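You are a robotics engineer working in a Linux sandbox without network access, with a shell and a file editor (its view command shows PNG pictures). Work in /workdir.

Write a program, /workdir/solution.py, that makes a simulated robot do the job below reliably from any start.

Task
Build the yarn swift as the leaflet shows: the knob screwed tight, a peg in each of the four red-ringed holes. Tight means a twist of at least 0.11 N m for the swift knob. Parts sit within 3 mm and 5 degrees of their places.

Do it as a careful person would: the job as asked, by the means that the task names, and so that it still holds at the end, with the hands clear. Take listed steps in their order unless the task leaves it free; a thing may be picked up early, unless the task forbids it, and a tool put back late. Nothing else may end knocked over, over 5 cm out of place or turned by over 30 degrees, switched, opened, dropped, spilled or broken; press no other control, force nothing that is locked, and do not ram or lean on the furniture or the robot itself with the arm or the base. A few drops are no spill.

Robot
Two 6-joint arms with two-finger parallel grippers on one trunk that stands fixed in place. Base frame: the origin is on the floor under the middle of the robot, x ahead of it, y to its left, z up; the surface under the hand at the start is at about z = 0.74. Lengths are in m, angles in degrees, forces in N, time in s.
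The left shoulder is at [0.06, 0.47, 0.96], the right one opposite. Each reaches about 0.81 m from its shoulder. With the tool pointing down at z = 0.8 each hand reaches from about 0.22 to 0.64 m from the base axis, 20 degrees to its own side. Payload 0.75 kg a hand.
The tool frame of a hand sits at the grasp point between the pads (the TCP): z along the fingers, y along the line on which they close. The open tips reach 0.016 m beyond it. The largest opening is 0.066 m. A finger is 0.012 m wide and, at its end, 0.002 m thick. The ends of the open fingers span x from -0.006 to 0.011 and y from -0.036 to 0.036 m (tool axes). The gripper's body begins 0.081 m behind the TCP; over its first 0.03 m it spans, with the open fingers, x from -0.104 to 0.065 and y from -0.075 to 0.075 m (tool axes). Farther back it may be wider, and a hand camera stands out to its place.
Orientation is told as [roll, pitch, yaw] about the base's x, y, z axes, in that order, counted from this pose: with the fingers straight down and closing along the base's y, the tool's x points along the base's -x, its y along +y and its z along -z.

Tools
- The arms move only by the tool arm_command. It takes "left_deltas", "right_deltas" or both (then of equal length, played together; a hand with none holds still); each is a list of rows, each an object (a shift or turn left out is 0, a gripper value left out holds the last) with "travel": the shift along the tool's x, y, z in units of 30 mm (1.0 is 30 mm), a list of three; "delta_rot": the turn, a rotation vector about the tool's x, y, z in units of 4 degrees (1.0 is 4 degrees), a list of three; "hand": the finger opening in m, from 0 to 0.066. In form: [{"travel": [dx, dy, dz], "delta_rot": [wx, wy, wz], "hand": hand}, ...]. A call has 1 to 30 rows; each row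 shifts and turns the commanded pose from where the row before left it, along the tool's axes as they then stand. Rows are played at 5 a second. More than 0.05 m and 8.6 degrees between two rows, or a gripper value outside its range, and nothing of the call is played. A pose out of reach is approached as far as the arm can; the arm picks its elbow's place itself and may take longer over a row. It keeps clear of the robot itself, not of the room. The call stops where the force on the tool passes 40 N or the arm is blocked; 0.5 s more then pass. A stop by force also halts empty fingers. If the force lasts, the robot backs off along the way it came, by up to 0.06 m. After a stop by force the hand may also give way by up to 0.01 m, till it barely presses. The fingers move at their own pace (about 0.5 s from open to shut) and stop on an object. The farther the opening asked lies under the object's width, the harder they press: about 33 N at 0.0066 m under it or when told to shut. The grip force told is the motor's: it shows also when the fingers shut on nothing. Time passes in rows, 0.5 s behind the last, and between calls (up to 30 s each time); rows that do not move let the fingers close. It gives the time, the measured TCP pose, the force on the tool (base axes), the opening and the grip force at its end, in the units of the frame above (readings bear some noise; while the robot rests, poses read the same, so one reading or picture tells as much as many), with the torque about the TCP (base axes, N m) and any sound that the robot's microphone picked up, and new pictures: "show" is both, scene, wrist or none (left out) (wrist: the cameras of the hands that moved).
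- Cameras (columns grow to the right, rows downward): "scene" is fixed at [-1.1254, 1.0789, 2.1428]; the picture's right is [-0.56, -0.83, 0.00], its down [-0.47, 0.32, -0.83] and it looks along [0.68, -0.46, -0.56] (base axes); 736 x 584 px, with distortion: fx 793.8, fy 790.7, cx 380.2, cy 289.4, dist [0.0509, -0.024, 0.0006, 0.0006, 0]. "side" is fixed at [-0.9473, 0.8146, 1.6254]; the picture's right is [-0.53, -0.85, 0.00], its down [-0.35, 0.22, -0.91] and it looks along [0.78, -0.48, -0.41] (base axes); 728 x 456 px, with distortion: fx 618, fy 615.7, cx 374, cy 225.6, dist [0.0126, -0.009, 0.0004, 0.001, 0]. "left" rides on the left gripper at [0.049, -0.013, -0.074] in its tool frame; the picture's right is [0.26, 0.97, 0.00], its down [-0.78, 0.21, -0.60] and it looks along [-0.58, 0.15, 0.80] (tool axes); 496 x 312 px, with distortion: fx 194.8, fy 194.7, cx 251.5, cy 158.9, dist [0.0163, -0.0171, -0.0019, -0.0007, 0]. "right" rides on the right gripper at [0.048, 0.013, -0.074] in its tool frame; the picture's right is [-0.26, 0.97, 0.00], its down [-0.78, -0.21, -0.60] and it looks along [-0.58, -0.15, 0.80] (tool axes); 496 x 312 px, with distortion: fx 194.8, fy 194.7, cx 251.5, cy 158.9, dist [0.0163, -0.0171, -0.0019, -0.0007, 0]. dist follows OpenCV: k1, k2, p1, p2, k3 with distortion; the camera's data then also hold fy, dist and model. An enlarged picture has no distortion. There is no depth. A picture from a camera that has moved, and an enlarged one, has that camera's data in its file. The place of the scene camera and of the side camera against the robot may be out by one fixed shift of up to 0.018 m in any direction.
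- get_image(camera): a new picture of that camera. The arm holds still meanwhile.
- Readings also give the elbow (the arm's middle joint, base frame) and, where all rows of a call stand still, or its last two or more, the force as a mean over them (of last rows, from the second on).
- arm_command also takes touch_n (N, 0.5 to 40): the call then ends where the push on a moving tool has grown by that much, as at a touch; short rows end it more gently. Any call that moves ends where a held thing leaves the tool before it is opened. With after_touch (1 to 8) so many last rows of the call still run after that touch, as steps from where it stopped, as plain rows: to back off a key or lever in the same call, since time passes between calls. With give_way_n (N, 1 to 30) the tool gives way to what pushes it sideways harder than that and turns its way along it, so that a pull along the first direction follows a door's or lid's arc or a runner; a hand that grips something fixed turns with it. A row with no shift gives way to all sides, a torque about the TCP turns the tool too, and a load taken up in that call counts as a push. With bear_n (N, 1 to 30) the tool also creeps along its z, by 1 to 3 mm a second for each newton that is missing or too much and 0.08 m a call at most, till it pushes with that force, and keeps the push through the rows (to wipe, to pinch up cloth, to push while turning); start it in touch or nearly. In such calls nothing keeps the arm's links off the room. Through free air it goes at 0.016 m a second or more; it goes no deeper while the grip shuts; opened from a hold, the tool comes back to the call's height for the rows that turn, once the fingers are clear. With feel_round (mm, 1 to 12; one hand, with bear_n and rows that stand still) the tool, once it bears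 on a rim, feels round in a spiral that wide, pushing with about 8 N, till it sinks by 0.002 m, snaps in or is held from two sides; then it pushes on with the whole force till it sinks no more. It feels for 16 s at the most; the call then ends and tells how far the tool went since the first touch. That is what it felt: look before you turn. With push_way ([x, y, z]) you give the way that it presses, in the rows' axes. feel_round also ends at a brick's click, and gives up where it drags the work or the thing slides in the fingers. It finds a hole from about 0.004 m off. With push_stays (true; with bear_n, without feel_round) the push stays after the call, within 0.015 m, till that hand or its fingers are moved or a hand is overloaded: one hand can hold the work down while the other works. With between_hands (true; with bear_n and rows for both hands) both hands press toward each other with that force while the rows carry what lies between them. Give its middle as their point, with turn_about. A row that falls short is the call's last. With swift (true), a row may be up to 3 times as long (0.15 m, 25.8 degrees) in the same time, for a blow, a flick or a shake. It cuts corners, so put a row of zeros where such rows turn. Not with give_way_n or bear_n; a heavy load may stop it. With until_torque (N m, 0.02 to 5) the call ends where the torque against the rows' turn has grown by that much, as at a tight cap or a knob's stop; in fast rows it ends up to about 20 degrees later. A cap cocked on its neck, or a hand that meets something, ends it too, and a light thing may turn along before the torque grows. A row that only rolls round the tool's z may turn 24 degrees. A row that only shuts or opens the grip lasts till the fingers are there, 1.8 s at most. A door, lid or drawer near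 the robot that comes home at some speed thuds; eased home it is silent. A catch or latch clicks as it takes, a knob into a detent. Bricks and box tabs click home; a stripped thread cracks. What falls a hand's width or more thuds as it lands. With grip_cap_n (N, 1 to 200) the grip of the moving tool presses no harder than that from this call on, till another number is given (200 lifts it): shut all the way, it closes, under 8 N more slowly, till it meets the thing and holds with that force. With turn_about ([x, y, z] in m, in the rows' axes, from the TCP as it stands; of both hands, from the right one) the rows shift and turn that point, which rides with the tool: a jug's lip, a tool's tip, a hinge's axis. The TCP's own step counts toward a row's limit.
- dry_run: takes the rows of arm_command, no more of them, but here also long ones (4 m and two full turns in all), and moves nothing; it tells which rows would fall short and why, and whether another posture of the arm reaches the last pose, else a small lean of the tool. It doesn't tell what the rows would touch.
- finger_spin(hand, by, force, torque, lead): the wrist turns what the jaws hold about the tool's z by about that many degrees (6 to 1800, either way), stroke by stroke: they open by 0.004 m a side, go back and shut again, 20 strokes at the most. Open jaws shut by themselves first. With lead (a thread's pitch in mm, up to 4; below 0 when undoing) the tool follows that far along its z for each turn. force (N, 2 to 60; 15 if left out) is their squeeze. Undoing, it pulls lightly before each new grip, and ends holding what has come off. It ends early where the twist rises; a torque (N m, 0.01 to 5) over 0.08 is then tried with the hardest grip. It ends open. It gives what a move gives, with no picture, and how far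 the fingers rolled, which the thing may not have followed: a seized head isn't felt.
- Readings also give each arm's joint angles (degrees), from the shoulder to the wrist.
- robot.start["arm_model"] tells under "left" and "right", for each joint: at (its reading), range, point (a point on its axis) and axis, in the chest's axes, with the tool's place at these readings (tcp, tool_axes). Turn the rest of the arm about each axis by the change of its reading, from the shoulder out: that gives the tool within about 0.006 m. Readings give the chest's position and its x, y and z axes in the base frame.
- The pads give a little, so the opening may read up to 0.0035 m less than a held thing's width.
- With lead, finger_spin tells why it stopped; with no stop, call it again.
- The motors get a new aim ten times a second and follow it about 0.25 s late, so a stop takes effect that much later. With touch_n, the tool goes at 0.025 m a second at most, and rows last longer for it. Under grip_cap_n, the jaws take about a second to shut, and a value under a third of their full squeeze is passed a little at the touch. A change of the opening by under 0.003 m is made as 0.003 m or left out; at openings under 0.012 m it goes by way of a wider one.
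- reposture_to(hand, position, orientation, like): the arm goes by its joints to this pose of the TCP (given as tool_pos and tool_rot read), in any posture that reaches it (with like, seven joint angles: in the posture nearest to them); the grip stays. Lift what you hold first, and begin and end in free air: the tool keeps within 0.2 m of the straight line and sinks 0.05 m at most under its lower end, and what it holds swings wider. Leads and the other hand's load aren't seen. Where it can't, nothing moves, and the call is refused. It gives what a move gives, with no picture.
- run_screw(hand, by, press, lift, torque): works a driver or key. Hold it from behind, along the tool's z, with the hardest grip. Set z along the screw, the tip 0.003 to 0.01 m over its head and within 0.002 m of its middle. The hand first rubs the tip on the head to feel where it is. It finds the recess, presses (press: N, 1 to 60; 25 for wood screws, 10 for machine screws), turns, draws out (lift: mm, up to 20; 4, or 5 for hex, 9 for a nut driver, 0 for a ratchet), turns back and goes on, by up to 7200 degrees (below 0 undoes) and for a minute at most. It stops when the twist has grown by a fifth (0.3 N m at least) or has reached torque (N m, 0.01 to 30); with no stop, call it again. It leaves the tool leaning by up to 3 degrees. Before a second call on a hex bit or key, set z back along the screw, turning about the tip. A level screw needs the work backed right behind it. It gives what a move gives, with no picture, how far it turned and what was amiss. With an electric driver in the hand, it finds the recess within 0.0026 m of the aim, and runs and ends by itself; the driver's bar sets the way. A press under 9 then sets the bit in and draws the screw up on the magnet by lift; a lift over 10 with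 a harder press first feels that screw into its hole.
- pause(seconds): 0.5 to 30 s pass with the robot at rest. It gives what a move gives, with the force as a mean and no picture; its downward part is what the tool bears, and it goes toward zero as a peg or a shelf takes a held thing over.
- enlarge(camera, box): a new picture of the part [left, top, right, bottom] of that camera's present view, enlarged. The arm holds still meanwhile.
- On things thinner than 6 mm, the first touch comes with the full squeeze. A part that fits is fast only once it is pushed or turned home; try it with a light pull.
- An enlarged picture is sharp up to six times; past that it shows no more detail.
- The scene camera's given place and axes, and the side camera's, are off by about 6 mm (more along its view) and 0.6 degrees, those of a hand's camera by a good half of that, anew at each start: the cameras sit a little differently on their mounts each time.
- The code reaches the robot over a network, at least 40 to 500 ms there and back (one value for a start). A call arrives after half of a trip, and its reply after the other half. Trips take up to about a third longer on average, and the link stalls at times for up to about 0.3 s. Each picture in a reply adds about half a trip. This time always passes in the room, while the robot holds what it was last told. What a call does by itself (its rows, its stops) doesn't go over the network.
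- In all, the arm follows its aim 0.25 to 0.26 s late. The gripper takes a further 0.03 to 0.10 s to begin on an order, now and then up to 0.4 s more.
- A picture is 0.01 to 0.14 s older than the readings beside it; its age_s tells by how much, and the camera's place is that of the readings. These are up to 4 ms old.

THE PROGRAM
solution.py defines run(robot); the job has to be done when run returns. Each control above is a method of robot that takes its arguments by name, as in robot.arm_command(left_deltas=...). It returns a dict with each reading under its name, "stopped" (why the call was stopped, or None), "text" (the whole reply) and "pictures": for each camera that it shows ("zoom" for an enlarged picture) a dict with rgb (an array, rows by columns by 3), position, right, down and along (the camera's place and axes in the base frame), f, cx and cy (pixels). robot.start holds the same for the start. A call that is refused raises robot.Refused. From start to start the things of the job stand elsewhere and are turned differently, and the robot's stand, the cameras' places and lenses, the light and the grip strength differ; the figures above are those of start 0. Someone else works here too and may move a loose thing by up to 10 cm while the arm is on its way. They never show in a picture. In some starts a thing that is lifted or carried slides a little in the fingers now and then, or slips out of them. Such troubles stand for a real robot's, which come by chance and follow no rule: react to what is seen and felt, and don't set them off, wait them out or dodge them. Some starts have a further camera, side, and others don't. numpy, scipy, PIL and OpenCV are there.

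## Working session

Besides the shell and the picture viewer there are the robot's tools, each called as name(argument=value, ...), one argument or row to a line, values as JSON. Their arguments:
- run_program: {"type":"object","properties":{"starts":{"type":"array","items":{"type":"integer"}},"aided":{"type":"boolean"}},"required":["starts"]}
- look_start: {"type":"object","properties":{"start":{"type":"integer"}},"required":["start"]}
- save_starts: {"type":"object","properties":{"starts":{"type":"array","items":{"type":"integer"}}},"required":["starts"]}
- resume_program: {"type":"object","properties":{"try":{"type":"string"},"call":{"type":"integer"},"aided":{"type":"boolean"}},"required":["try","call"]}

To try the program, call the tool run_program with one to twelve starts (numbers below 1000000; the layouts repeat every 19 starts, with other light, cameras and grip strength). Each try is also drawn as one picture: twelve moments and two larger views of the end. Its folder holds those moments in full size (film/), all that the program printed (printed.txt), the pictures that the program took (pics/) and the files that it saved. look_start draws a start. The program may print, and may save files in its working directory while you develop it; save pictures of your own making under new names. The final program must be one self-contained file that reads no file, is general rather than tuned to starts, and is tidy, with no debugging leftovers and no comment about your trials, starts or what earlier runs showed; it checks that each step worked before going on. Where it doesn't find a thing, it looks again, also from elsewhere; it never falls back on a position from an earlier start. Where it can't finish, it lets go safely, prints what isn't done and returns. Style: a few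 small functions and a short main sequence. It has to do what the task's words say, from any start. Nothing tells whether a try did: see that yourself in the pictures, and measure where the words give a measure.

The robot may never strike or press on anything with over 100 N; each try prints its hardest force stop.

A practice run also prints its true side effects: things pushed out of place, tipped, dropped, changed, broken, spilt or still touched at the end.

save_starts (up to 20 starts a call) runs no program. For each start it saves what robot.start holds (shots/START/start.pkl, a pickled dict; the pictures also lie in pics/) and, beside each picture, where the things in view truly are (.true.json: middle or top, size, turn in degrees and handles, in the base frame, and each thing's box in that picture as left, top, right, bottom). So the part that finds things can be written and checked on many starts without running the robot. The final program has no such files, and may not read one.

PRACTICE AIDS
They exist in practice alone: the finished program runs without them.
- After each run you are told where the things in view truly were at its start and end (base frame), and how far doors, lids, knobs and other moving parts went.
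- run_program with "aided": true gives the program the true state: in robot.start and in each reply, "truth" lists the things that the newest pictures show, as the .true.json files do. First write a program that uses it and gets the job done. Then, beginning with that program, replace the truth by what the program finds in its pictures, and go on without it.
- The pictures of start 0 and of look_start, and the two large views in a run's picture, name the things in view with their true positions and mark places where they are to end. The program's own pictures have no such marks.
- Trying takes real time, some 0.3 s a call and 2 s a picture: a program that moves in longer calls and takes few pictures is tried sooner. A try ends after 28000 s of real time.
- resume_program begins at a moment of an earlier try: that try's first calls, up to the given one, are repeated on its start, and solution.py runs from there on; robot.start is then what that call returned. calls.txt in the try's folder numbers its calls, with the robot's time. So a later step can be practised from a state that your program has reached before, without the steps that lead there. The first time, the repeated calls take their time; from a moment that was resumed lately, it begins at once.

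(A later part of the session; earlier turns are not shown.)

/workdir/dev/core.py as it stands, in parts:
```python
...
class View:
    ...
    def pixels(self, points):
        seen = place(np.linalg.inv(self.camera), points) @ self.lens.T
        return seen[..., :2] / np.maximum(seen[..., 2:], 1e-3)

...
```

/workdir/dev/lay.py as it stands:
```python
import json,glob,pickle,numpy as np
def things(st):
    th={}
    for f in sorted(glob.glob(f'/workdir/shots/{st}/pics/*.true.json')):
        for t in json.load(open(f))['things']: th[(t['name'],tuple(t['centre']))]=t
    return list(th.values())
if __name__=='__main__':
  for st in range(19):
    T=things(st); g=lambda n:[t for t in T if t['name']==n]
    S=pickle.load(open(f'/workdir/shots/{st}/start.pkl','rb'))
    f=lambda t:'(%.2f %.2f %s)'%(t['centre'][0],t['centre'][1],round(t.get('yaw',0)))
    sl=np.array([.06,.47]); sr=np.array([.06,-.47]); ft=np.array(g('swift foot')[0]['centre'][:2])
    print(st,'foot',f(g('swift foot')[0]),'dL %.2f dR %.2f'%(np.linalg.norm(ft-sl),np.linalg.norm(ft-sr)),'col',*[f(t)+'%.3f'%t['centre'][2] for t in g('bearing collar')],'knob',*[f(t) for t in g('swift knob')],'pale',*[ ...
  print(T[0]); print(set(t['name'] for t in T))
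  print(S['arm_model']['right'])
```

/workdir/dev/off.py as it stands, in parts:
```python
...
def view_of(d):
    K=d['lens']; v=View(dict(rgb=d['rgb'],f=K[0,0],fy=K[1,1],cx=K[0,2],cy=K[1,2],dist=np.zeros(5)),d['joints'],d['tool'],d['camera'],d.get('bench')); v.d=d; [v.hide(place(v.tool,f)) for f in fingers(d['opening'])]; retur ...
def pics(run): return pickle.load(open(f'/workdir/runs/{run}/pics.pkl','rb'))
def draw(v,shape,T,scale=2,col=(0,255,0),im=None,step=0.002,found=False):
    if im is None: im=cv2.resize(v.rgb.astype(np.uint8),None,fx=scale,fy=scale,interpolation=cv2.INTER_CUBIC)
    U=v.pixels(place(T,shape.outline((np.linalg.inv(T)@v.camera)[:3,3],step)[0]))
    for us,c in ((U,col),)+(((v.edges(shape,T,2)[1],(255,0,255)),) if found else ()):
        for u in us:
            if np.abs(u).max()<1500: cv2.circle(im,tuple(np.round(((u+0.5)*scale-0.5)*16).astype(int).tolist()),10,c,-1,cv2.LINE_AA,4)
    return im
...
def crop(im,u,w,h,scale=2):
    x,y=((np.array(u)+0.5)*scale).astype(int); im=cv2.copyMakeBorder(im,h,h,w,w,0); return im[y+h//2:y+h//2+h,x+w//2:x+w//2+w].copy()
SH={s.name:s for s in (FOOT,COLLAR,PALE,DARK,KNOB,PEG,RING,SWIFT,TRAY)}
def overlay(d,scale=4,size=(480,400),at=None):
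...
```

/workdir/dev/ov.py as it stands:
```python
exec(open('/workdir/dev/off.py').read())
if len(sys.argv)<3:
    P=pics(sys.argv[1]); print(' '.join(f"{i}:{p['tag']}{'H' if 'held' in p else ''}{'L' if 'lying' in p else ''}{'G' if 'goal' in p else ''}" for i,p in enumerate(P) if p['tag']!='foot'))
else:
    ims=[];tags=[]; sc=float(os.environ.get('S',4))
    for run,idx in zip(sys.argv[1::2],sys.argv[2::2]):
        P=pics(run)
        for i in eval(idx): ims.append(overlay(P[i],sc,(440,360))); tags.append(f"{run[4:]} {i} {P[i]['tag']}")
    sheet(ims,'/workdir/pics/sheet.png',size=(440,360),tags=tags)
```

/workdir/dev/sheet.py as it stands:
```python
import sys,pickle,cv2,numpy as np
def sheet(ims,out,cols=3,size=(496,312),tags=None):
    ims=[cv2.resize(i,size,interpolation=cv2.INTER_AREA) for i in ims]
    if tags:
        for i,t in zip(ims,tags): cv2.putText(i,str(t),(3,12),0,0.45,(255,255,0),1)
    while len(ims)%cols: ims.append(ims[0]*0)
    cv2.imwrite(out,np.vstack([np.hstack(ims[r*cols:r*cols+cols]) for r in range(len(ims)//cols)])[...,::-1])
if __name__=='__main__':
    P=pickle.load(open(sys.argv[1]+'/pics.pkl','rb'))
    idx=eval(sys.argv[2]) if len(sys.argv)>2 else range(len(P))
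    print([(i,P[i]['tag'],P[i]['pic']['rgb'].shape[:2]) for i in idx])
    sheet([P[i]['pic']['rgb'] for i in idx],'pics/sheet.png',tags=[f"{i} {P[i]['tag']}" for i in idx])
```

run_program(
  starts=[14,0],
)

```text
start 14: the program ran to its end; ended at 1169 s after 643 calls; force stops 0; side effects: none; picture: runs/016_start14/film.png
truly, at the start (base frame, m): swift foot middle [0.501, 0.08, 0.775], turned 167.0 degrees; bearing collar middle [0.451, -0.319, 0.756], turned 63.0 degrees; pale swift arm middle [0.57, 0.406, 0.754], turned -12.0 degrees; dark swift arm middle [0.583, 0.47, 0.754], turned -12.0 degrees; yarn peg middle [0.436, -0.396, 0.803], turned -86.0 degrees; yarn peg middle [0.496, -0.392, 0.803], turned -86.0 degrees; yarn peg middle [0.556, -0.388, 0.803], turned -86.0 degrees; yarn peg middle [0.615, -0.384, 0.803], turned -86.0 degrees; swift knob middle [0.515, -0.333, 0.757], turned -149.0 degrees; peg tray middle [0.523, -0.355, 0.752], turned -86.0 degrees
truly, at the end (base frame, m): swift foot middle [0.398, -0.008, 0.775], turned 142.0 degrees; bearing collar middle [0.398, -0.008, 0.772], turned 147.0 degrees; pale swift arm middle [0.398, -0.008, 0.79], turned -58.0 degrees; dark swift arm middle [0.398, -0.007, 0.794], turned -148.0 degrees; yarn peg middle [0.436, -0.396, 0.803], turned -86.0 degrees; yarn peg middle [0.496, -0.392, 0.803], turned -86.0 degrees; yarn peg middle [0.556, -0.388, 0.803], turned -86.0 degrees; yarn peg middle [0.615, -0.384, 0.803], turned -86.0 degrees; swift knob middle [0.398, -0.008, 0.816], turned -134.0 degrees; pink napkin middle [0.455, 0.781, 0.76], its own corners [[0.452, 0.769, 0.74], [0.441, 0.727, 0.741], [0.515, 0.724, 0.741], [0.478, 0.856, 0.741]], 20%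 lying open; peg tray middle [0.523, -0.355, 0.752], turned -86.0 degrees; long tray middle [0.577, 0.44, 0.745], turned -102.0 degrees
Trouble: the dark arm does not go onto the spindle.
Trouble: the foot is not where it was.
Trouble: the foot is not where it was.
Trouble: the foot is not where it was.
Trouble: the foot is not where it was.
Not done: peg 1, peg 2, peg 3, peg 4

start 0: the program ran to its end; ended at 1571 s after 863 calls; force stops 0; side effects: none; picture: runs/016_start0/film.png
truly, at the start (base frame, m): swift foot middle [0.417, 0.089, 0.775], turned -92.0 degrees; bearing collar middle [0.508, -0.151, 0.75], turned -64.0 degrees; pale swift arm middle [0.531, 0.39, 0.754], turned 10.0 degrees; dark swift arm middle [0.52, 0.455, 0.754], turned 10.0 degrees; yarn peg middle [0.381, -0.359, 0.803], turned -86.0 degrees; yarn peg middle [0.441, -0.355, 0.803], turned -86.0 degrees; yarn peg middle [0.501, -0.351, 0.803], turned -86.0 degrees; yarn peg middle [0.561, -0.347, 0.803], turned -86.0 degrees; swift knob middle [0.408, -0.162, 0.751], turned 153.0 degrees; peg tray middle [0.469, -0.318, 0.752], turned -86.0 degrees
truly, at the end (base frame, m): swift foot middle [0.407, -0.04, 0.775], turned -146.0 degrees; bearing collar middle [0.407, -0.04, 0.772], turned 119.0 degrees; pale swift arm middle [0.407, -0.041, 0.79], turned 119.0 degrees; dark swift arm middle [0.407, -0.041, 0.79], turned 29.0 degrees; yarn peg middle [0.48, -0.172, 0.837], turned -28.0 degrees; yarn peg middle [0.538, 0.033, 0.837], turned 63.0 degrees; yarn peg middle [0.334, 0.09, 0.837], turned 148.0 degrees; yarn peg middle [0.276, -0.114, 0.837], turned -139.0 degrees; swift knob middle [0.407, -0.04, 0.811], turned -14.0 degrees; pink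 napkin middle [0.405, 0.781, 0.76], its own corners [[0.402, 0.769, 0.74], [0.391, 0.727, 0.741], [0.465, 0.724, 0.741], [0.428, 0.856, 0.741]], 20% lying open; long tray middle [0.525, 0.423, 0.745], turned -80.0 degrees; peg tray middle [0.475, -0.318, 0.752], turned -86.0 degrees; yellow napkin middle [0.595, 0.738, 0.754], its own corners [[0.655, 0.829, 0.752], [0.606, 0.774, 0.741], [0.524, 0.628, 0.742], [0.568, 0.803, 0.741]], 29% lying open
Trouble: the swift is not where it was.
Trouble: the knob is not on the spindle.
Trouble: the foot is not where it was.
Trouble: the swift is not where it was.
```

```bash
cd /workdir; grep -vE "^   " runs/016_start14/log.txt | grep -v "^foot [0-9]" | cut -c1-190
```

```text
== foot 0.0 0.0 0
CAL left [501.4  80.  740. ] yaw 77.5 tilt [0. 0.] [ 0.36  0.18  0.26 -1.01 -0.89 -0.3 ] [-5.1 -0.7  2.3] 5.7 9
foot at 0.64 0.96 [419.9 -32.9 740.6] yaw -33.3 tilt [0.1 0.1]
== collar 89.4 1.9 96
CAL right [423.6 -31.7 740. ] yaw 56.4 tilt [0. 0.] [-0.29 -0.34  0.68  0.81 -1.75  1.52] [-2.2 -4.2 -7.1] 5.5 8
tray 0.71 0.93 [ 528.2 -355.1  740.1] yaw 3.8 tilt [-0. -0.]
find collar 0.96 [ 455. -317.  744.] yaw -0.0 tilt [0. 0.]
lying collar 0.99 0.82 [ 453.5 -319.   748. ] yaw -0.0 tilt [-0. -0.]
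grip [ 453.5 -319.   770.5] yaw -69.0 tilt [-0. -0.] 5.4
lying collar 1.0 0.9 [ 453.8 -318.7  746. ] yaw -69.0 tilt [-0.  0.]
held collar 0.57 0.9 [-0.47  1.72 -1.05] [ 0.  0. -0.] [-0.2  0.3 23.5]
held collar 0.62 0.77 [ 0.03  0.05 -0.32] [0.11 0.   0.  ] [-0.2  0.4 23.8]
foot at 0.42 0.6 [423.4 -31.7 739.6] yaw 56.4 tilt [0. 0.]
held collar 0.53 0.72 [-0.11 -0.09  0.33] [ 0.04  0.   -0.  ] [-0.1  0.3 23.5]
SEAT collar nudge 0 left -0.4 -0.1 off [0.36 0.16] F 2.5
== pale arm 94.1 257.7 302
foot at 0.64 0.92 [420.3 -32.9 740.8] yaw -33.3 tilt [0.1 0. ]
find pale arm 0.79 [572.6 405.6 744. ] yaw -11.0 tilt [0. 0.]
lying pale arm 0.65 0.93 [571.8 407.  743.5] yaw -11.5 tilt [-0. -0.]
lying pale arm 0.63 0.96 [569.8 406.7 745.6] yaw -11.4 tilt [0.2 0. ]
held pale arm 0.53 0.87 [-1.67  0.63  1.27] [0.08 0.2  0.13] [-16.6   0.3  24.4]
held pale arm 0.46 0.67 [-1.1  -0.19  0.8 ] [ 0.2  -0.01 -0.02] [-17.    0.4  24.9]
foot at 0.16 0.45 [419.9 -33.1 740.3] yaw -33.3 tilt [ 0.1 -0. ]
held pale arm 0.5 0.83 [-0.99 -0.23  0.95] [ 0.2   0.09 -0.01] [-17.2   0.4  24.7]
SEAT pale arm nudge 0 left 0.4 0.6 off [0.27 0.11] F 0.7
== dark arm 383.7 262.4 468
lying pale arm 0.64 0.84 [420.2 -33.  782.1] yaw -0.0 tilt [ 0. -0.]
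find dark arm 0.33 [585.3 462.4 744. ] yaw -8.0 tilt [0. 0.]
find dark arm 0.73 [585.9 470.8 744. ] yaw -11.0 tilt [0. 0.]
lying dark arm 0.58 0.89 [582.9 471.4 745.6] yaw -11.5 tilt [0.1 0. ]
lying dark arm 0.54 0.83 [585.  471.5 743.5] yaw -11.4 tilt [-0. -0.]
held dark arm 0.45 0.78 [ 2.69  1.84 -2.49] [ 0.12 -0.18 -0.07] [-16.7   1.   29.5]
held dark arm 0.52 0.85 [ 3.03  0.59 -2.2 ] [ 0.07 -0.01 -0.08] [-16.9   1.1  29.8]
lying pale arm 0.57 0.63 [417.7 -31.  782.9] yaw 0.0 tilt [0.1 0.1]
held dark arm 0.52 0.81 [ 0.54 -0.07  1.39] [ 0.07 -2.88 -0.14] [-17.8   1.   28.6]
SEAT dark arm nudge 0 left 11.7 13.5 off [-0.82 -0.47] F 5.7
held dark arm 0.52 0.84 [ 0.69  0.17 -0.53] [ 0.1  -0.08 -0.02] [-17.9   1.   28.7]
lying pale arm 0.55 0.56 [416.2 -27.9 782.7] yaw 1.2 tilt [0.1 0. ]
held dark arm 0.51 0.85 [ 1.89 -0.04  3.51] [ 0.11 -8.36 -0.28] [-20.1   0.8  25.1]
SEAT dark arm nudge -0.0015 left 8.2 13.8 off [-5.22 -1.04] F 6.5
held dark arm 0.52 0.81 [ 2.73  0.66 -2.64] [ 0.08 -0.06  0.02] [-20.4   0.9  25.3]
lying pale arm 0.43 0.27 [418.5 -26.2 782.2] yaw 2.2 tilt [ 0.1 -0. ]
held dark arm 0.51 0.81 [ 2.23  0.57 -2.2 ] [ 0.09 -0.32  0.07] [-20.    0.8  24.7]
SEAT dark arm nudge 0.0015 left 20.6 20.6 off [4.3  0.58] F 7.8
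TROUBLE the dark arm does not go onto the spindle 635.7
lying pale arm 0.53 0.84 [416.7 -24.2 782.1] yaw 3.8 tilt [ 0. -0.]
find dark arm 0.35 [585.5 463.8 744. ] yaw -8.5 tilt [0. 0.]
find dark arm 0.68 [585.9 470.8 744. ] yaw -10.5 tilt [0. 0.]
lying dark arm 0.57 0.85 [594.9 471.3 736.9] yaw -11.2 tilt [-0.1 -0. ]
lying dark arm 0.52 0.93 [585.8 470.8 743.7] yaw -11.2 tilt [0. 0.]
held dark arm 0.48 0.86 [-5.09 -1.2   5.87] [-0.   -0.25 -0.09] [-13.6   1.1  23.6]
held dark arm 0.52 0.84 [-1.96 -0.05  0.14] [ 0.11 -0.07 -0.05] [-11.8   1.1  22.9]
lying pale arm 0.55 0.66 [413.7 -22.7 782.9] yaw 3.8 tilt [0.1 0.1]
held dark arm 0.48 0.82 [ 0.98 -0.4   3.03] [-0.02 -5.19 -0.32] [-15.    1.1  22.3]
SEAT dark arm nudge 0 left 9.6 13.6 off [-1.07 -2.07] F 6.2
held dark arm 0.52 0.85 [-0.71  0.26 -0.94] [ 0.1  -0.16 -0.03] [-13.1   1.1  21.7]
lying pale arm 0.5 0.57 [410.7 -18.6 782.8] yaw 6.2 tilt [-0.  0.]
held dark arm 0.51 0.86 [-0.1  -0.21  1.86] [ 0.09 -4.13 -0.27] [-14.    1.   20.6]
SEAT dark arm nudge -0.0015 left 10.7 12.6 off [-0.65 -0.41] F 5.5
lying swift 0.55 0.49 [412.8 -18.  782.1] yaw 4.8 tilt [-0. -0.]
PRESS 5.6 6.0
== knob 966.8 262.4 1556
lying swift 0.65 0.6 [410.8  -9.6 782.1] yaw 90.4 tilt [-0.  -0.1]
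find knob 0.82 [ 517. -334.  744.] yaw -0.0 tilt [0. 0.]
lying knob 0.95 0.88 [ 519.7 -332.7  742.8] yaw 0.0 tilt [-0. -0.]
tray 0.72 0.92 [ 528.5 -355.4  740.1] yaw 3.7 tilt [-0. -0.]
grip [ 519.7 -332.7  765.3] yaw -83.4 tilt [-0. -0.] 5.3
lying knob 0.98 0.88 [ 518.4 -333.5  743. ] yaw -83.3 tilt [0. 0.]
held knob 0.55 0.83 [ 0.03 -1.57  0.5 ] [ 0.03 -0.   -0.  ] [ 0.2  0.  20.9]
held knob 0.56 0.77 [-0.13  0.08  0.08] [ 0.02 -0.   -0.  ] [ 0.3  0.1 20.8]
lying swift 0.14 0.69 [409.8 -10.1 782.2] yaw 0.3 tilt [0. 0.]
held knob 0.55 0.68 [0.07 0.   0.17] [ 0.04 -0.    0.  ] [ 0.2  0.1 20.6]
SEAT knob nudge 0 left 5.3 5.5 off [0.26 1.04] F 9.4
stroke [409.6 -10.7 823.9] yaw -14.4 tilt [-0.3  0.2] -0.14 0.0307 66 stopped in row 4 (right hand): the torque grew by the amount asked; the commanded pose is now the measured one
creep 0.07
creep 0.11
creep 0.15
creep 0.12
creep 0.1
creep 0.18
creep 0.17
creep 0.19
creep 0.14
creep 0.17
creep 0.2
creep 0.18
stroke [411.3 -10.7 824.2] yaw 179.8 tilt [-0.7  0.1] -0.11 0.0294 -128 stopped in row 2 (right hand): the torque grew by the amount asked; the commanded pose is now the measured one
creep 0.12
creep 0.13
creep 0.18
creep 0.16
creep 0.11
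creep 0.13
creep 0.22
== peg 1 971.1 1102.5 1836
foot at 0.31 0.18 [407.3   2.5 739.8] yaw 32.9 tilt [-0.  -0.1]
TROUBLE the foot is not where it was 1112.7
foot at 0.31 0.19 [407.3   2.5 740. ] yaw 32.9 tilt [-0.  -0.1]
TROUBLE the foot is not where it was 1128.2
foot at 0.31 0.2 [406.5   1.9 739.7] yaw 32.9 tilt [-0. -0.]
TROUBLE the foot is not where it was 1143.5
foot at 0.3 0.2 [407.1   2.5 739.8] yaw 32.8 tilt [-0.  -0.1]
TROUBLE the foot is not where it was 1158.9
END 1902
```

```bash
cd /workdir; grep -vE "^   " runs/016_start0/log.txt | grep -v "^foot [0-9]" | cut -c1-170
```

```text
== foot 0.0 0.0 0
CAL left [418.2  91.  740. ] yaw -2.1 tilt [0. 0.] [ 1.29  0.05 -0.07 -3.6  -0.11 -0.93] [ 1.6 -1.  -3.2] 9.8 9
foot at 0.66 0.95 [419.7 -28.3 740.6] yaw -35.0 tilt [0.1 0. ]
== collar 93.7 2.2 105
CAL right [414.5 -31.  740. ] yaw 56.5 tilt [0. 0.] [ 0.52 -0.25  0.27 -1.43  0.77 -6.61] [ 2.7 -4.7 -1. ] 23.7 9
tray 0.87 0.93 [ 463.8 -316.3  739.9] yaw 5.1 tilt [ 0. -0.]
find collar 0.68 [ 502. -142.  744.] yaw -0.0 tilt [0. 0.]
lying collar 0.96 0.79 [ 500.7 -151.6  745.1] yaw 0.0 tilt [-0. -0.]
grip [ 500.7 -151.6  767.6] yaw 35.8 tilt [-8.1 -5.8] 7.0
lying collar 0.96 0.78 [ 503.  -151.3  740.6] yaw 35.8 tilt [-0. -0.]
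held collar 0.5 0.82 [ 1.09  1.77 -1.69] [0.19 0.   0.  ] [ 4.5  1.  21.8]
held collar 0.6 0.75 [-0.23  0.19  0.27] [ 0.14  0.   -0.  ] [ 4.7  1.2 21.5]
foot at 0.44 0.81 [415.5 -31.  739.2] yaw 56.4 tilt [0.  0.2]
held collar 0.55 0.6 [0.35 0.01 0.22] [ 0.08  0.   -0.  ] [ 4.3  1.2 21.3]
SEAT collar nudge 0 left -0.3 -0.1 off [-0.74 -0.6 ] F 3.7
== pale arm 98.8 269.8 335
foot at 0.74 0.95 [420.9 -29.7 740.7] yaw -35.0 tilt [ 0.1 -0. ]
find pale arm 0.88 [534.7 390.4 744. ] yaw 9.5 tilt [0. 0.]
lying pale arm 0.64 0.93 [531.1 391.5 746.5] yaw 9.7 tilt [0.1 0. ]
lying pale arm 0.63 0.93 [530.4 391.4 746.2] yaw 9.6 tilt [0.2 0. ]
held pale arm 0.6 0.92 [-1.17 -0.13 -0.68] [0.09 0.   0.06] [-13.    0.1  27. ]
held pale arm 0.48 0.89 [-1.15 -0.09 -2.55] [ 0.07  2.45 -0.11] [-12.    0.1  30.3]
foot at 0.2 0.66 [421.6 -29.7 740.1] yaw -35.1 tilt [-0. -0.]
held pale arm 0.48 0.88 [-1.38 -0.16  0.94] [0.1  0.09 0.03] [-11.8   0.1  30. ]
SEAT pale arm nudge 0 left -0.1 -0.1 off [-0.64 -0.48] F 1.5
== dark arm 380.2 274.6 483
lying pale arm 0.44 0.87 [421.6 -30.6 782.1] yaw -0.1 tilt [ 0. -0.]
find dark arm 0.32 [520.9 455.9 744. ] yaw 9.5 tilt [0. 0.]
find dark arm 0.6 [524. 456. 744.] yaw 9.5 tilt [0. 0.]
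lying dark arm 0.56 0.95 [520.8 456.5 744.9] yaw 9.6 tilt [ 0. -0.]
lying dark arm 0.57 0.93 [520.2 456.3 744.9] yaw 9.6 tilt [0.1 0. ]
held dark arm 0.46 0.94 [-0.71  1.23  0.43] [ 0.01 -0.01  0.1 ] [-17.3   0.2  26.6]
held dark arm 0.52 0.86 [-1.67 -0.17 -3.83] [ 0.06  4.47 -0.12] [-15.2   0.1  30.4]
lying pale arm 0.58 0.65 [419.2 -29.  783. ] yaw 0.1 tilt [-0.1  0.1]
held dark arm 0.52 0.87 [-1.43 -0.24  1.25] [ 0.04 -0.43 -0.08] [-15.2   0.   30. ]
SEAT dark arm nudge 0 left 7.2 7.6 off [3.1  3.01] F 8.2
lying swift 0.73 0.84 [421.4 -30.7 782. ] yaw 88.5 tilt [ 0.  -0.1]
PRESS 4.2 6.8
== knob 528.0 274.6 688
lying swift 0.61 0.73 [415.5 -32.7 782. ] yaw 0.1 tilt [-0.  -0.1]
find knob 0.79 [ 407. -246.  744.] yaw -0.0 tilt [0. 0.]
lying knob 0.66 0.42 [ 400.3 -228.5  744.4] yaw -0.0 tilt [0. 0.]
find knob 0.84 [381. -33. 744.] yaw -0.0 tilt [0. 0.]
lying knob 0.62 0.34 [401.  -51.8 743.7] yaw -0.0 tilt [0. 0.]
find knob 0.87 [ 407. -236.  744.] yaw -0.0 tilt [0. 0.]
lying knob 0.68 0.46 [ 394.2 -229.3  744.7] yaw 0.0 tilt [ 0. -0.]
lying swift 0.71 0.44 [417.6 -31.5 781.9] yaw 37.5 tilt [-0.   0.1]
TROUBLE the swift is not where it was 620.9
lying swift 0.71 0.47 [416.2 -33.7 781.9] yaw 38.7 tilt [-0.1  0. ]
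find knob 0.97 [ 401. -166.  744.] yaw -0.0 tilt [0. 0.]
lying knob 1.0 0.68 [ 403.5 -162.   739.7] yaw -0.0 tilt [-0. -0.]
tray 0.86 0.91 [ 463.6 -316.4  740. ] yaw 5.1 tilt [ 0. -0.]
grip [ 403.5 -162.   762.2] yaw -18.1 tilt [-0. -0.] 6.0
lying knob 1.0 0.9 [ 404.5 -162.4  736.3] yaw -18.1 tilt [-0.  0.]
held knob 0.59 0.8 [1.11 0.72 0.79] [-0.03  0.   -0.  ] [-1.6  0.5 21. ]
held knob 0.52 0.45 [ 5.92 -1.01 -6.07] [ 0.04 -0.   -0.  ] [-7.5 -0.6 27.1]
lying swift 0.49 0.46 [412.8 -35.1 782.2] yaw 37.0 tilt [-0.4 -0. ]
held knob 0.57 0.64 [-5.82  1.2   5.92] [-0.01  0.    0.  ] [-1.7  0.6 21.2]
SEAT knob nudge 0 left 3.9 9.9 off [-4.53  0.91] F 6.1
stroke [404.  -33.4 829.2] yaw -76.6 tilt [ 0.6 -0.3] 0.01 0.0303 135 None
TROUBLE the knob is not on the spindle 729.1
lying swift 0.72 0.48 [416.  -33.2 781.8] yaw 38.6 tilt [-0.1  0.1]
stroke [415.9 -32.4 819.1] yaw -77.3 tilt [-0.4 -0.5] 0.01 0.03 135 None
stroke [415.8 -38.1 819.1] yaw -77.4 tilt [0.3 0.5] 0.06 0.03 135 None
stroke [414.8 -36.2 817.5] yaw -77.3 tilt [0.5 0.3] 0.03 0.03 135 None
stroke [413.7 -37.2 816.1] yaw -77.0 tilt [0.6 0.5] 0.05 0.03 135 None
stroke [412.8 -37.1 817.5] yaw -77.0 tilt [0.8 0.6] 0.03 0.03 135 None
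stroke [413.  -35.4 819. ] yaw -77.0 tilt [0.6 0.5] 0.01 0.03 135 None
stroke [414.1 -37.  820.9] yaw 91.6 tilt [0.7 0.7] -0.11 0.03 -34 stopped in row 7 (right hand): the torque grew by the amount asked; the commanded pose is now the measur
creep 0.13
creep 0.21
== peg 1 532.6 839.4 1133
foot at 0.36 0.24 [418.4 -18.7 739.7] yaw 26.9 tilt [-0.  0.]
TROUBLE the foot is not where it was 849.8
foot at 0.37 0.25 [419.4 -20.3 739.7] yaw 27.7 tilt [ 0. -0.]
lying swift 0.61 0.58 [415.2 -31.8 781.7] yaw 115.8 tilt [0.1 0.1]
lying swift 0.6 0.57 [415.4 -32.  781.6] yaw 25.8 tilt [0.1 0.1]
by 1.9
tray 0.86 0.9 [ 463.9 -316.4  740. ] yaw 5.1 tilt [ 0. -0.]
grip [ 377.3 -359.3  810. ] yaw 59.2 tilt [ -7.6 -12.7] 6.3
lying peg 0.87 0.72 [ 377.2 -358.9  749.8] yaw 59.2 tilt [-0.  0.]
held peg 0.56 0.54 [ 0.23 -0.01 -1.37] [ 0.11  2.78 -0.02] [17.3  1.1 58.5]
held peg 0.56 0.52 [ 0.12 -0.38 -0.26] [-0.06  1.4  -0.02] [17.3  0.7 58.8]
ring 0.87 [277.3 -96.2 797.6] yaw 25.8 tilt [0. 0.]
held peg 0.57 0.51 [-1.37  0.23  0.01] [-0.17 -0.01 -0.  ] [18.6  0.9 58.4]
ring 0.25 [276.1 -95.4 792.4] yaw 26.0 tilt [-0.3 -0.2]
SEAT peg 0 left -0.8 off [-0.9   0.44] F 2.8 [278.3 -95.8 797.6] yaw 25.8 tilt [0. 0.]
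lying peg 0.88 0.64 [278.  -95.7 783.7] yaw 25.8 tilt [-0.   0.1]
== peg 2 532.6 982.2 1330
lying swift 0.62 0.59 [415.3 -32.  781.6] yaw 25.7 tilt [0.1 0.1]
by -88.0
lying swift 0.65 0.51 [414.4 -32.4 781.6] yaw 29.4 tilt [0.1 0.1]
by -1.8
tray 0.88 0.93 [ 465. -316.  740.] yaw 5.1 tilt [ 0. -0.]
grip [ 438.3 -353.6  810. ] yaw 57.1 tilt [ -8.1 -12.5] 6.2
lying peg 0.86 0.73 [ 438.7 -354.3  749.4] yaw 57.1 tilt [-0. -0.]
held peg 0.53 0.54 [ 0.18 -0.96 -1.83] [-0.04  3.11 -0.  ] [17.7  0.7 57.6]
held peg 0.58 0.46 [-3.25  0.43  1.01] [ 0.37  2.8  -0.01] [20.5  1.1 55.7]
ring 0.76 [ 281.7 -105.1  797.6] yaw 29.4 tilt [0. 0.]
held peg 0.57 0.51 [ 0.34 -0.02 -0.06] [-0.21 -1.49  0.01] [20.2  1.1 55.8]
ring 0.33 [ 282.8 -110.3  792.7] yaw 29.3 tilt [-1.1 -0.1]
SEAT peg 0 left -0.9 off [-1.36 -0.38] F -0.6 [ 282.1 -104.8  797.5] yaw 29.4 tilt [0. 0.]
lying peg 0.85 0.64 [ 285.3 -108.7  783.3] yaw 29.4 tilt [-0.   0.2]
== peg 3 532.6 1141.7 1603
lying swift 0.66 0.55 [412.6 -33.4 781.6] yaw -58.9 tilt [0.1 0. ]
by -93.4
lying swift 0.62 0.45 [414.2 -32.4 781.5] yaw -60.2 tilt [-0.   0.1]
by -2.1
tray 0.88 0.93 [ 467.2 -315.9  740. ] yaw 5.4 tilt [ 0. -0.]
grip [ 500.3 -348.   810. ] yaw 55.5 tilt [ -8.4 -12.2] 6.2
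lying peg 0.82 0.68 [ 500.5 -350.3  749.7] yaw 55.5 tilt [-0. -0.]
held peg 0.54 0.6 [-0.8  -0.85 -0.84] [-0.29  2.85 -0.01] [18.   0.9 58.1]
held peg 0.57 0.48 [-0.82 -0.26 -2.8 ] [ 0.25  2.89 -0.01] [19.7  0.6 60.5]
ring 0.79 [ 280.9 -104.9  797.5] yaw 29.8 tilt [0. 0.]
held peg 0.58 0.49 [ 3.42 -0.64 -0.26] [-0.39 -1.55  0.  ] [16.6  0.  62. ]
ring 0.37 [ 281.1 -103.7  793.1] yaw 29.9 tilt [-1.6 -0.5]
SEAT peg 0 left -0.1 off [-3.1   0.63] F 3.4 [ 281.9 -104.3  797.4] yaw 29.8 tilt [0. 0.]
held peg 0.6 0.58 [-8.19  1.04  1.15] [0.03 3.43 0.  ] [23.9  1.  58.2]
ring 0.47 [ 277.9 -110.3  797.4] yaw 29.8 tilt [0. 0.]
held peg 0.58 0.51 [ 2.29 -0.5  -0.13] [-0.05 -0.23  0.  ] [21.9  0.5 59.2]
ring 0.36 [ 277.2 -108.8  792.2] yaw 29.9 tilt [-0.3 -0.5]
SEAT peg -0.0015 left -1.2 off [-2.23  0.13] F 2.8 [ 278.2 -109.4  797.4] yaw 29.8 tilt [0. 0.]
lying peg 0.91 0.58 [ 277.9 -109.1  783.7] yaw 29.6 tilt [-0.1  0.1]
== peg 4 532.6 1342.0 1984
lying swift 0.66 0.57 [407.8 -36.9 781.5] yaw -150.4 tilt [ 0. -0.]
by -92.0
lying swift 0.58 0.45 [405.5 -37.9 781.5] yaw -150.1 tilt [ 0. -0.]
TROUBLE the swift is not where it was 1400.4
lying swift 0.59 0.47 [407.9 -36.5 781.5] yaw -149.8 tilt [-0.   0.1]
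by -2.5
tray 0.89 0.92 [ 469.4 -315.5  740. ] yaw 5.7 tilt [ 0. -0.]
grip [ 562.4 -341.4  810. ] yaw 94.4 tilt [  1.1 -14.8] 6.9
lying peg 0.84 0.67 [ 562.5 -345.   749.9] yaw 94.4 tilt [-0. -0.]
held peg 0.54 0.5 [ 0.8   0.53 -2.14] [-0.1   3.01 -0.02] [14.9  1.  59.6]
held peg 0.57 0.51 [-0.95 -0.11 -0.15] [ 0.12  2.82 -0.02] [15.9  0.9 59.4]
ring 0.76 [ 278.3 -108.9  797.5] yaw 30.2 tilt [0. 0.]
held peg 0.58 0.53 [-1.17  0.13  0.02] [-0.02  0.16  0.  ] [17.  1. 59.]
ring 0.37 [ 274.2 -109.8  792.6] yaw 30.4 tilt [-0.2 -0.4]
SEAT peg 0 left -0.8 off [-3.09  0.66] F 2.3 [ 278.  -109.5  797.5] yaw 30.2 tilt [0. 0.]
held peg 0.63 0.72 [-5.82  0.46  1.39] [ 0.05  2.84 -0.02] [21.9  1.4 55.6]
ring 0.73 [ 273.  -115.5  797.5] yaw 30.2 tilt [0. 0.]
held peg 0.59 0.6 [-0.29 -0.2   0.06] [-0.21 -0.02 -0.  ] [22.1  1.2 55.4]
ring 0.36 [ 271.2 -116.3  793.8] yaw 30.3 tilt [-0.2  0. ]
SEAT peg -0.0015 left 0.5 off [-1.37 -0.36] F 2.9 [ 273.4 -115.7  797.5] yaw 30.2 tilt [0. 0.]
lying peg 0.91 0.61 [ 273.1 -115.4  783.6] yaw 30.2 tilt [-0.1  0.2]
END 2416
```

```bash
cd /workdir; sed -i 's/^SH={s.name:s for s in (FOOT,COLLAR,PALE,DARK,KNOB,PEG,RING,SWIFT,TRAY)}/SH={s.name:s for s in (FOOT,COLLAR,PALE,DARK,KNOB,PEG,RING,SWIFT,TRAY)}/' dev/off.py; python3 dev/ov.py 016_start14; ls runs/016_start14 runs/016_start14/film; cat runs/016_start14/*.json 2>/dev/null | head -c 1500
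```

```text
10:collar 11:collar 12:collar 13:collar 14:collar 15:collar 16:collar 17:collar 18:collar 19:collarL 20:collarL 21:collarL 22:collarL 23:collarH 24:collarHLG 25:collarH 26:pale armL 27:pale armL 28:pale armL 29:pale armL 30:pale armH 31:pale armHLG 32:pale armH 33:dark armL 34:dark armL 35:dark armL 36:dark armL 37:dark armL 38:dark armH 39:dark armHLG 40:dark armH 41:dark armHLG 42:dark armH 43:dark armHL 44:dark armH 45:dark armL 46:dark armL 47:dark armL 48:dark armL 49:dark armL 50:dark armH 51:dark armHLG 52:dark armH 53:dark armHLG 54:dark armH 55:dark armL 56:knobL 57:knobL 58:knobL 59:knobL 60:knobL 61:knobH 62:knobHLG 63:knobH 64:peg 1L 65:peg 1L 66:peg 1L 67:peg 1L
runs/016_start14:
calls.txt
film
film.png
log.txt
pics
pics.pkl
printed.txt
rec.pkl
solution.py

runs/016_start14/film:
00_0s.png
01_53s.png
02_89s.png
03_143s.png
04_206s.png
05_292s.png
06_367s.png
07_508s.png
08_702s.png
09_869s.png
10_1018s.png
11_1169s.png
```

```bash
cd /workdir; cat > dev/t5.py <<'EOF'
exec(open('/workdir/dev/off.py').read())
P=pics('016_start14'); ims=[]
def zoom(i,c,scale,size=(520,400),over=False):
    d=P[i]; v=view_of(d); im=cv2.resize((255*(v.rgb/255.)**0.7).astype(np.uint8),None,fx=scale,fy=scale,interpolation=cv2.INTER_CUBIC)
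    if over:
        for k,col in (('held',(0,255,0)),('lying',(0,255,255))):
            if k in d: im=draw(v,SH[d[k][0]],d[k][1],scale,col,im=im,step=0.003)
    return crop(im,v.pixels(np.array([c]))[0],*size,scale)
for i in (39,40,54): ims.append(zoom(i,P[i]['held'][1][:3,3]+(0,0,0.016),4,over=i==39))
for i in (55,56,62): ims.append(zoom(i,P[i]['lying'][1][:3,3]+(0,0,0.016),6 if i<60 else 3))
sheet(ims,'/workdir/pics/sheet.png',size=(520,400),tags=[39,40,54,55,56,62])
EOF
python3 dev/t5.py; grep -n "SEAT dark arm nudge 0 left 11.7" -B42 runs/016_start14/log.txt | cut -c1-175 | grep -v "^.*held"
```

```text
251-   l 1 438.2 at [560.9 476.5 766. ] yaw -11.6 tilt [-16.6   3.5] lag [-4.1 -1.1 -5.4] [-0.1 -0.4 -0.3 -0.1 -0.2  0. ] F [-0.8, -0.1, 2.1] open 0.0441  
252-   l 0 439.6 at [561.5 476.6 766.2] yaw -11.5 tilt [-16.8   3.5] lag [-3.5 -1.  -5.2] [-0.1 -0.4 -0.3 -0.2  0.1  0.1] F [-6.0, -0.6, 3.2] open 0.0273  
253-   l 1 440.9 at [561.7 476.6 766.4] yaw -11.5 tilt [-16.8   3.5] lag [-10.9  -0.4 -20.6] [-0.  -1.9 -0.8  0.   0.2 -0. ] F [-2.4, 0.8, -4.8] open 0.0273  
254-   l 6 443.3 at [560.2 476.7 796.6] yaw -11.4 tilt [-16.3   3.4] lag [-12.4  -0.3 -25.4] [-0.  -2.2 -1.2  0.1  0.4 -0.1] F [1.3, 0.6, -5.2] open 0.0273  
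256-   l 54 456.6 at [417.2 -10.7 854.8] yaw -90.0 tilt [ 0.7 16.3] lag [-2.6  0.4 -6.4] [-0.2 -0.6  0.1  0.2 -0.3 -0.2] F [1.1, -0.9, 1.2] open 0.0273  
257-   l 1 458.0 at [417.4 -11.  847.3] yaw -89.9 tilt [ 0.6 16.3] lag [-2.4  0.  -5.9] [-0.2 -0.7  0.4  0.2 -0.5 -0.3] F [0.8, -0.6, 1.1] open 0.0273  
259-lying pale arm 0.57 0.63 [417.7 -31.  782.9] yaw 0.0 tilt [0.1 0.1]
260-   l 1 460.3 at [414.   -5.2 832.8] yaw -89.9 tilt [ 1.2 15.5] lag [ -5.3   2.1 -20.3] [-0.4 -1.9  0.   0.4 -0.2 -0.4] F [5.9, -7.7, -1.9] open 0.0273  
261-   l 1 461.7 at [416.6  -6.1 833.4] yaw -90.1 tilt [ 0.9 16.2] lag [ -4.9   2.1 -19.4] [-0.3 -2.   0.3  0.2 -0.6 -0.2] F [6.5, -6.9, -1.7] open 0.0273  
262-   l 1 463.0 at [416.8  -5.3 829. ] yaw -89.8 tilt [ 0.6 16.3] lag [ -4.8   2.9 -20.9] [-0.3 -2.   0.1  0.3 -0.4 -0.3] F [6.2, -6.7, -1.5] open 0.0273  
263-   l 1 464.4 at [416.8  -5.3 828.3] yaw -89.7 tilt [ 0.5 16.4] lag [ -4.8   3.8 -21.4] [-0.2 -2.   0.   0.4 -0.5 -0.4] F [6.3, -7.6, -1.3] open 0.0273  
264-   l 1 465.7 at [416.6  -5.5 825.5] yaw -89.7 tilt [ 0.4 16.8] lag [ -4.8   4.5 -24.1] [-0.1 -2.  -0.6  0.2  0.2 -0.2] F [3.8, -5.9, -2.1] open 0.0273  
265-   l 1 467.0 at [416.7  -5.6 825.9] yaw -89.7 tilt [ 0.4 16.8] lag [ -4.7   5.1 -23.7] [-0.1 -1.9 -0.6  0.2  0.  -0.3] F [0.0, 0.6, -3.2] open 0.0273  
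266-   l 1 468.4 at [416.5  -6.2 825.7] yaw -89.7 tilt [ 0.4 16.8] lag [ -4.8   4.8 -21.8] [-0.1 -1.9 -0.2  0.3 -0.4 -0.5] F [2.1, -3.4, -2.9] open 0.0273  
267-   l 1 469.7 at [417.7  -7.  826.3] yaw -90.0 tilt [ 0.  17.2] lag [ -3.7   3.9 -19.2] [-0.1 -1.7 -0.1  0.3 -0.3 -0.2] F [5.5, -5.3, -0.8] open 0.0273  
268-   l 1 471.1 at [417.5  -6.7 825.8] yaw -90.0 tilt [ 0.  17.2] lag [ -2.9   3.3 -19.7] [-0.1 -1.9  0.1  0.2 -0.2 -0. ] F [5.3, -7.2, -2.1] open 0.0273  
269-   l 1 472.4 at [416.2  -5.8 823.6] yaw -89.5 tilt [ 0.1 17. ] lag [ -3.4   3.5 -22. ] [-0.1 -2.1  0.   0.2 -0.  -0.4] F [6.5, -7.8, -2.3] open 0.0273  
270-   l 1 473.8 at [416.2  -5.8 823.7] yaw -89.5 tilt [ 0.1 17. ] lag [ -3.6   3.6 -19.9] [-0.1 -1.9 -0.1  0.3 -0.2 -0.6] F [3.3, -4.5, -2.8] open 0.0273  
271-   l 1 475.1 at [416.8  -6.4 822.7] yaw -89.9 tilt [-0.1 17.4] lag [ -3.3   3.2 -18.9] [-0.1 -1.6 -0.5  0.2  0.4 -0.2] F [6.7, -8.6, -0.7] open 0.0273  
272-   l 1 476.4 at [416.7  -6.3 822.7] yaw -89.9 tilt [-0.1 17.4] lag [ -3.1   2.7 -19. ] [-0.1 -1.5 -0.6  0.1  0.7 -0.1] F [7.2, -7.3, -0.7] open 0.0273  
273-   l 1 477.8 at [416.1  -5.3 824. ] yaw -89.8 tilt [ 0.2 17.1] lag [ -3.6   3.4 -15.8] [-0.1 -1.3 -0.4  0.1  0.1 -0.2] F [0.1, -0.2, -1.7] open 0.0273  
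274-   l 1 479.1 at [415.6  -4.8 824.2] yaw -89.9 tilt [ 0.4 16.9] lag [ -4.7   4.5 -15.6] [-0.1 -1.1 -0.8  0.  -0.1 -0.1] F [-2.1, 3.6, -0.4] open 0.0273  
275-   l 1 480.4 at [416.5  -6.5 827.7] yaw -89.9 tilt [ 0.3 17.1] lag [ -4.7   3.9 -12.1] [-0.1 -0.8 -0.6 -0.1 -0.4 -0.1] F [-6.4, 7.6, -0.9] open 0.0273  
276-   l 1 481.8 at [416.6  -6.7 827.7] yaw -89.9 tilt [ 0.2 17.1] lag [ -4.6   3.4 -10.1] [-0.1 -0.7 -0.4 -0.1 -0.7 -0.2] F [-4.6, 5.0, 0.0] open 0.0273  
277-   l 1 483.1 at [418.6  -7.9 827.7] yaw -89.9 tilt [-0.2 17.5] lag [-2.7  1.7 -8.1] [-0.1 -0.7 -0.1 -0.  -0.3 -0.1] F [1.6, -0.6, 1.2] open 0.0273  
278-   l 1 484.5 at [417.2  -6.1 823.1] yaw -89.8 tilt [-0.  17.2] lag [ -2.4   1.9 -12.8] [-0.  -1.2 -0.2 -0.   0.1  0.1] F [4.0, -5.1, 1.0] open 0.0273  
279-   l 1 485.8 at [416.9  -6.1 823.1] yaw -89.8 tilt [-0.  17.2] lag [ -2.    1.8 -12.8] [-0.  -1.2 -0.2 -0.1  0.3  0.1] F [0.5, -0.9, -0.2] open 0.0273  
280-   l 1 487.1 at [416.8  -6.3 823. ] yaw -89.9 tilt [ 0.1 17.3] lag [ -1.9   1.5 -11. ] [ 0.  -1.  -0.2 -0.2  0.2  0.2] F [3.4, -4.0, 1.3] open 0.0273  
281-   l 1 488.5 at [416.7  -6.3 822.9] yaw -89.7 tilt [-0.  17.2] lag [-1.8  1.3 -9.1] [-0.  -0.8 -0.1 -0.1  0.1 -0. ] F [-2.7, 3.7, 1.4] open 0.0273  
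282-   l 1 489.8 at [416.7  -6.4 822.9] yaw -89.7 tilt [-0.  17.2] lag [-1.7  1.  -7.2] [-0.  -0.6 -0.1 -0.1  0.1 -0.2] F [-1.9, 3.2, 3.2] open 0.0273  
283-   l 1 491.1 at [416.9  -6.6 822.5] yaw -89.6 tilt [-0.1 17.3] lag [-1.3  0.2 -7.6] [-0.1 -0.7 -0.2 -0.1  0.4 -0.2] F [5.8, -5.8, 4.8] open 0.0273  
284-   l 1 492.5 at [416.9  -6.5 822.5] yaw -89.6 tilt [-0.1 17.3] lag [-0.9 -0.4 -7.7] [-0.1 -0.7 -0.1 -0.1  0.6 -0.3] F [5.0, -6.2, 3.6] open 0.0273  
285-   l 1 493.8 at [416.4  -6.  823.2] yaw -89.7 tilt [ 0.1 17.1] lag [-1.2 -0.3 -5. ] [-0.1 -0.5  0.  -0.1  0.2 -0.4] F [-4.0, 4.5, 1.8] open 0.0273  
286-   l 1 495.2 at [416.4  -6.  823.1] yaw -89.8 tilt [ 0.1 17.1] lag [-1.3 -0.2 -3.2] [-0.1 -0.3  0.  -0.1  0.  -0.4] F [-3.5, 4.0, 3.9] open 0.0273  
287-   l 1 496.5 at [416.5  -6.  823.1] yaw -89.9 tilt [ 0.1 17.1] lag [-1.3 -0.2 -1.2] [-0.1 -0.1 -0.1 -0.  -0.  -0.4] F [-2.4, 2.9, 6.1] open 0.0273  
288-   l 24 502.5 at [416.1  -4.9 817.3] yaw -89.6 tilt [ 0.2 17.1] lag [-1.8  0.8 -7. ] [-0.  -0.4 -0.6 -0.3  0.7 -0.4] F [-2.8, 0.8, 1.4] open 0.0273  
289-   l 1 503.8 at [416.1  -5.  817.3] yaw -89.6 tilt [ 0.2 17.1] lag [-1.8  0.7 -5. ] [-0.  -0.3 -0.5 -0.3  0.4 -0.4] F [-3.8, 3.7, 2.3] open 0.0273  
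290-   l 1 505.2 at [416.2  -5.  817.3] yaw -89.6 tilt [ 0.2 17.1] lag [-1.7  0.7 -3. ] [-0.  -0.1 -0.4 -0.2  0.2 -0.5] F [0.0, 1.0, 4.7] open 0.0273  
291-   l 1 506.5 at [416.4  -5.2 817.2] yaw -89.8 tilt [ 0.2 17.1] lag [-1.5  0.5 -1.1] [-0.  -0.  -0.2 -0.2 -0.1 -0.3] F [-2.3, 2.6, 5.7] open 0.0273  
293:SEAT dark arm nudge 0 left 11.7 13.5 off [-0.82 -0.47] F 5.7
```

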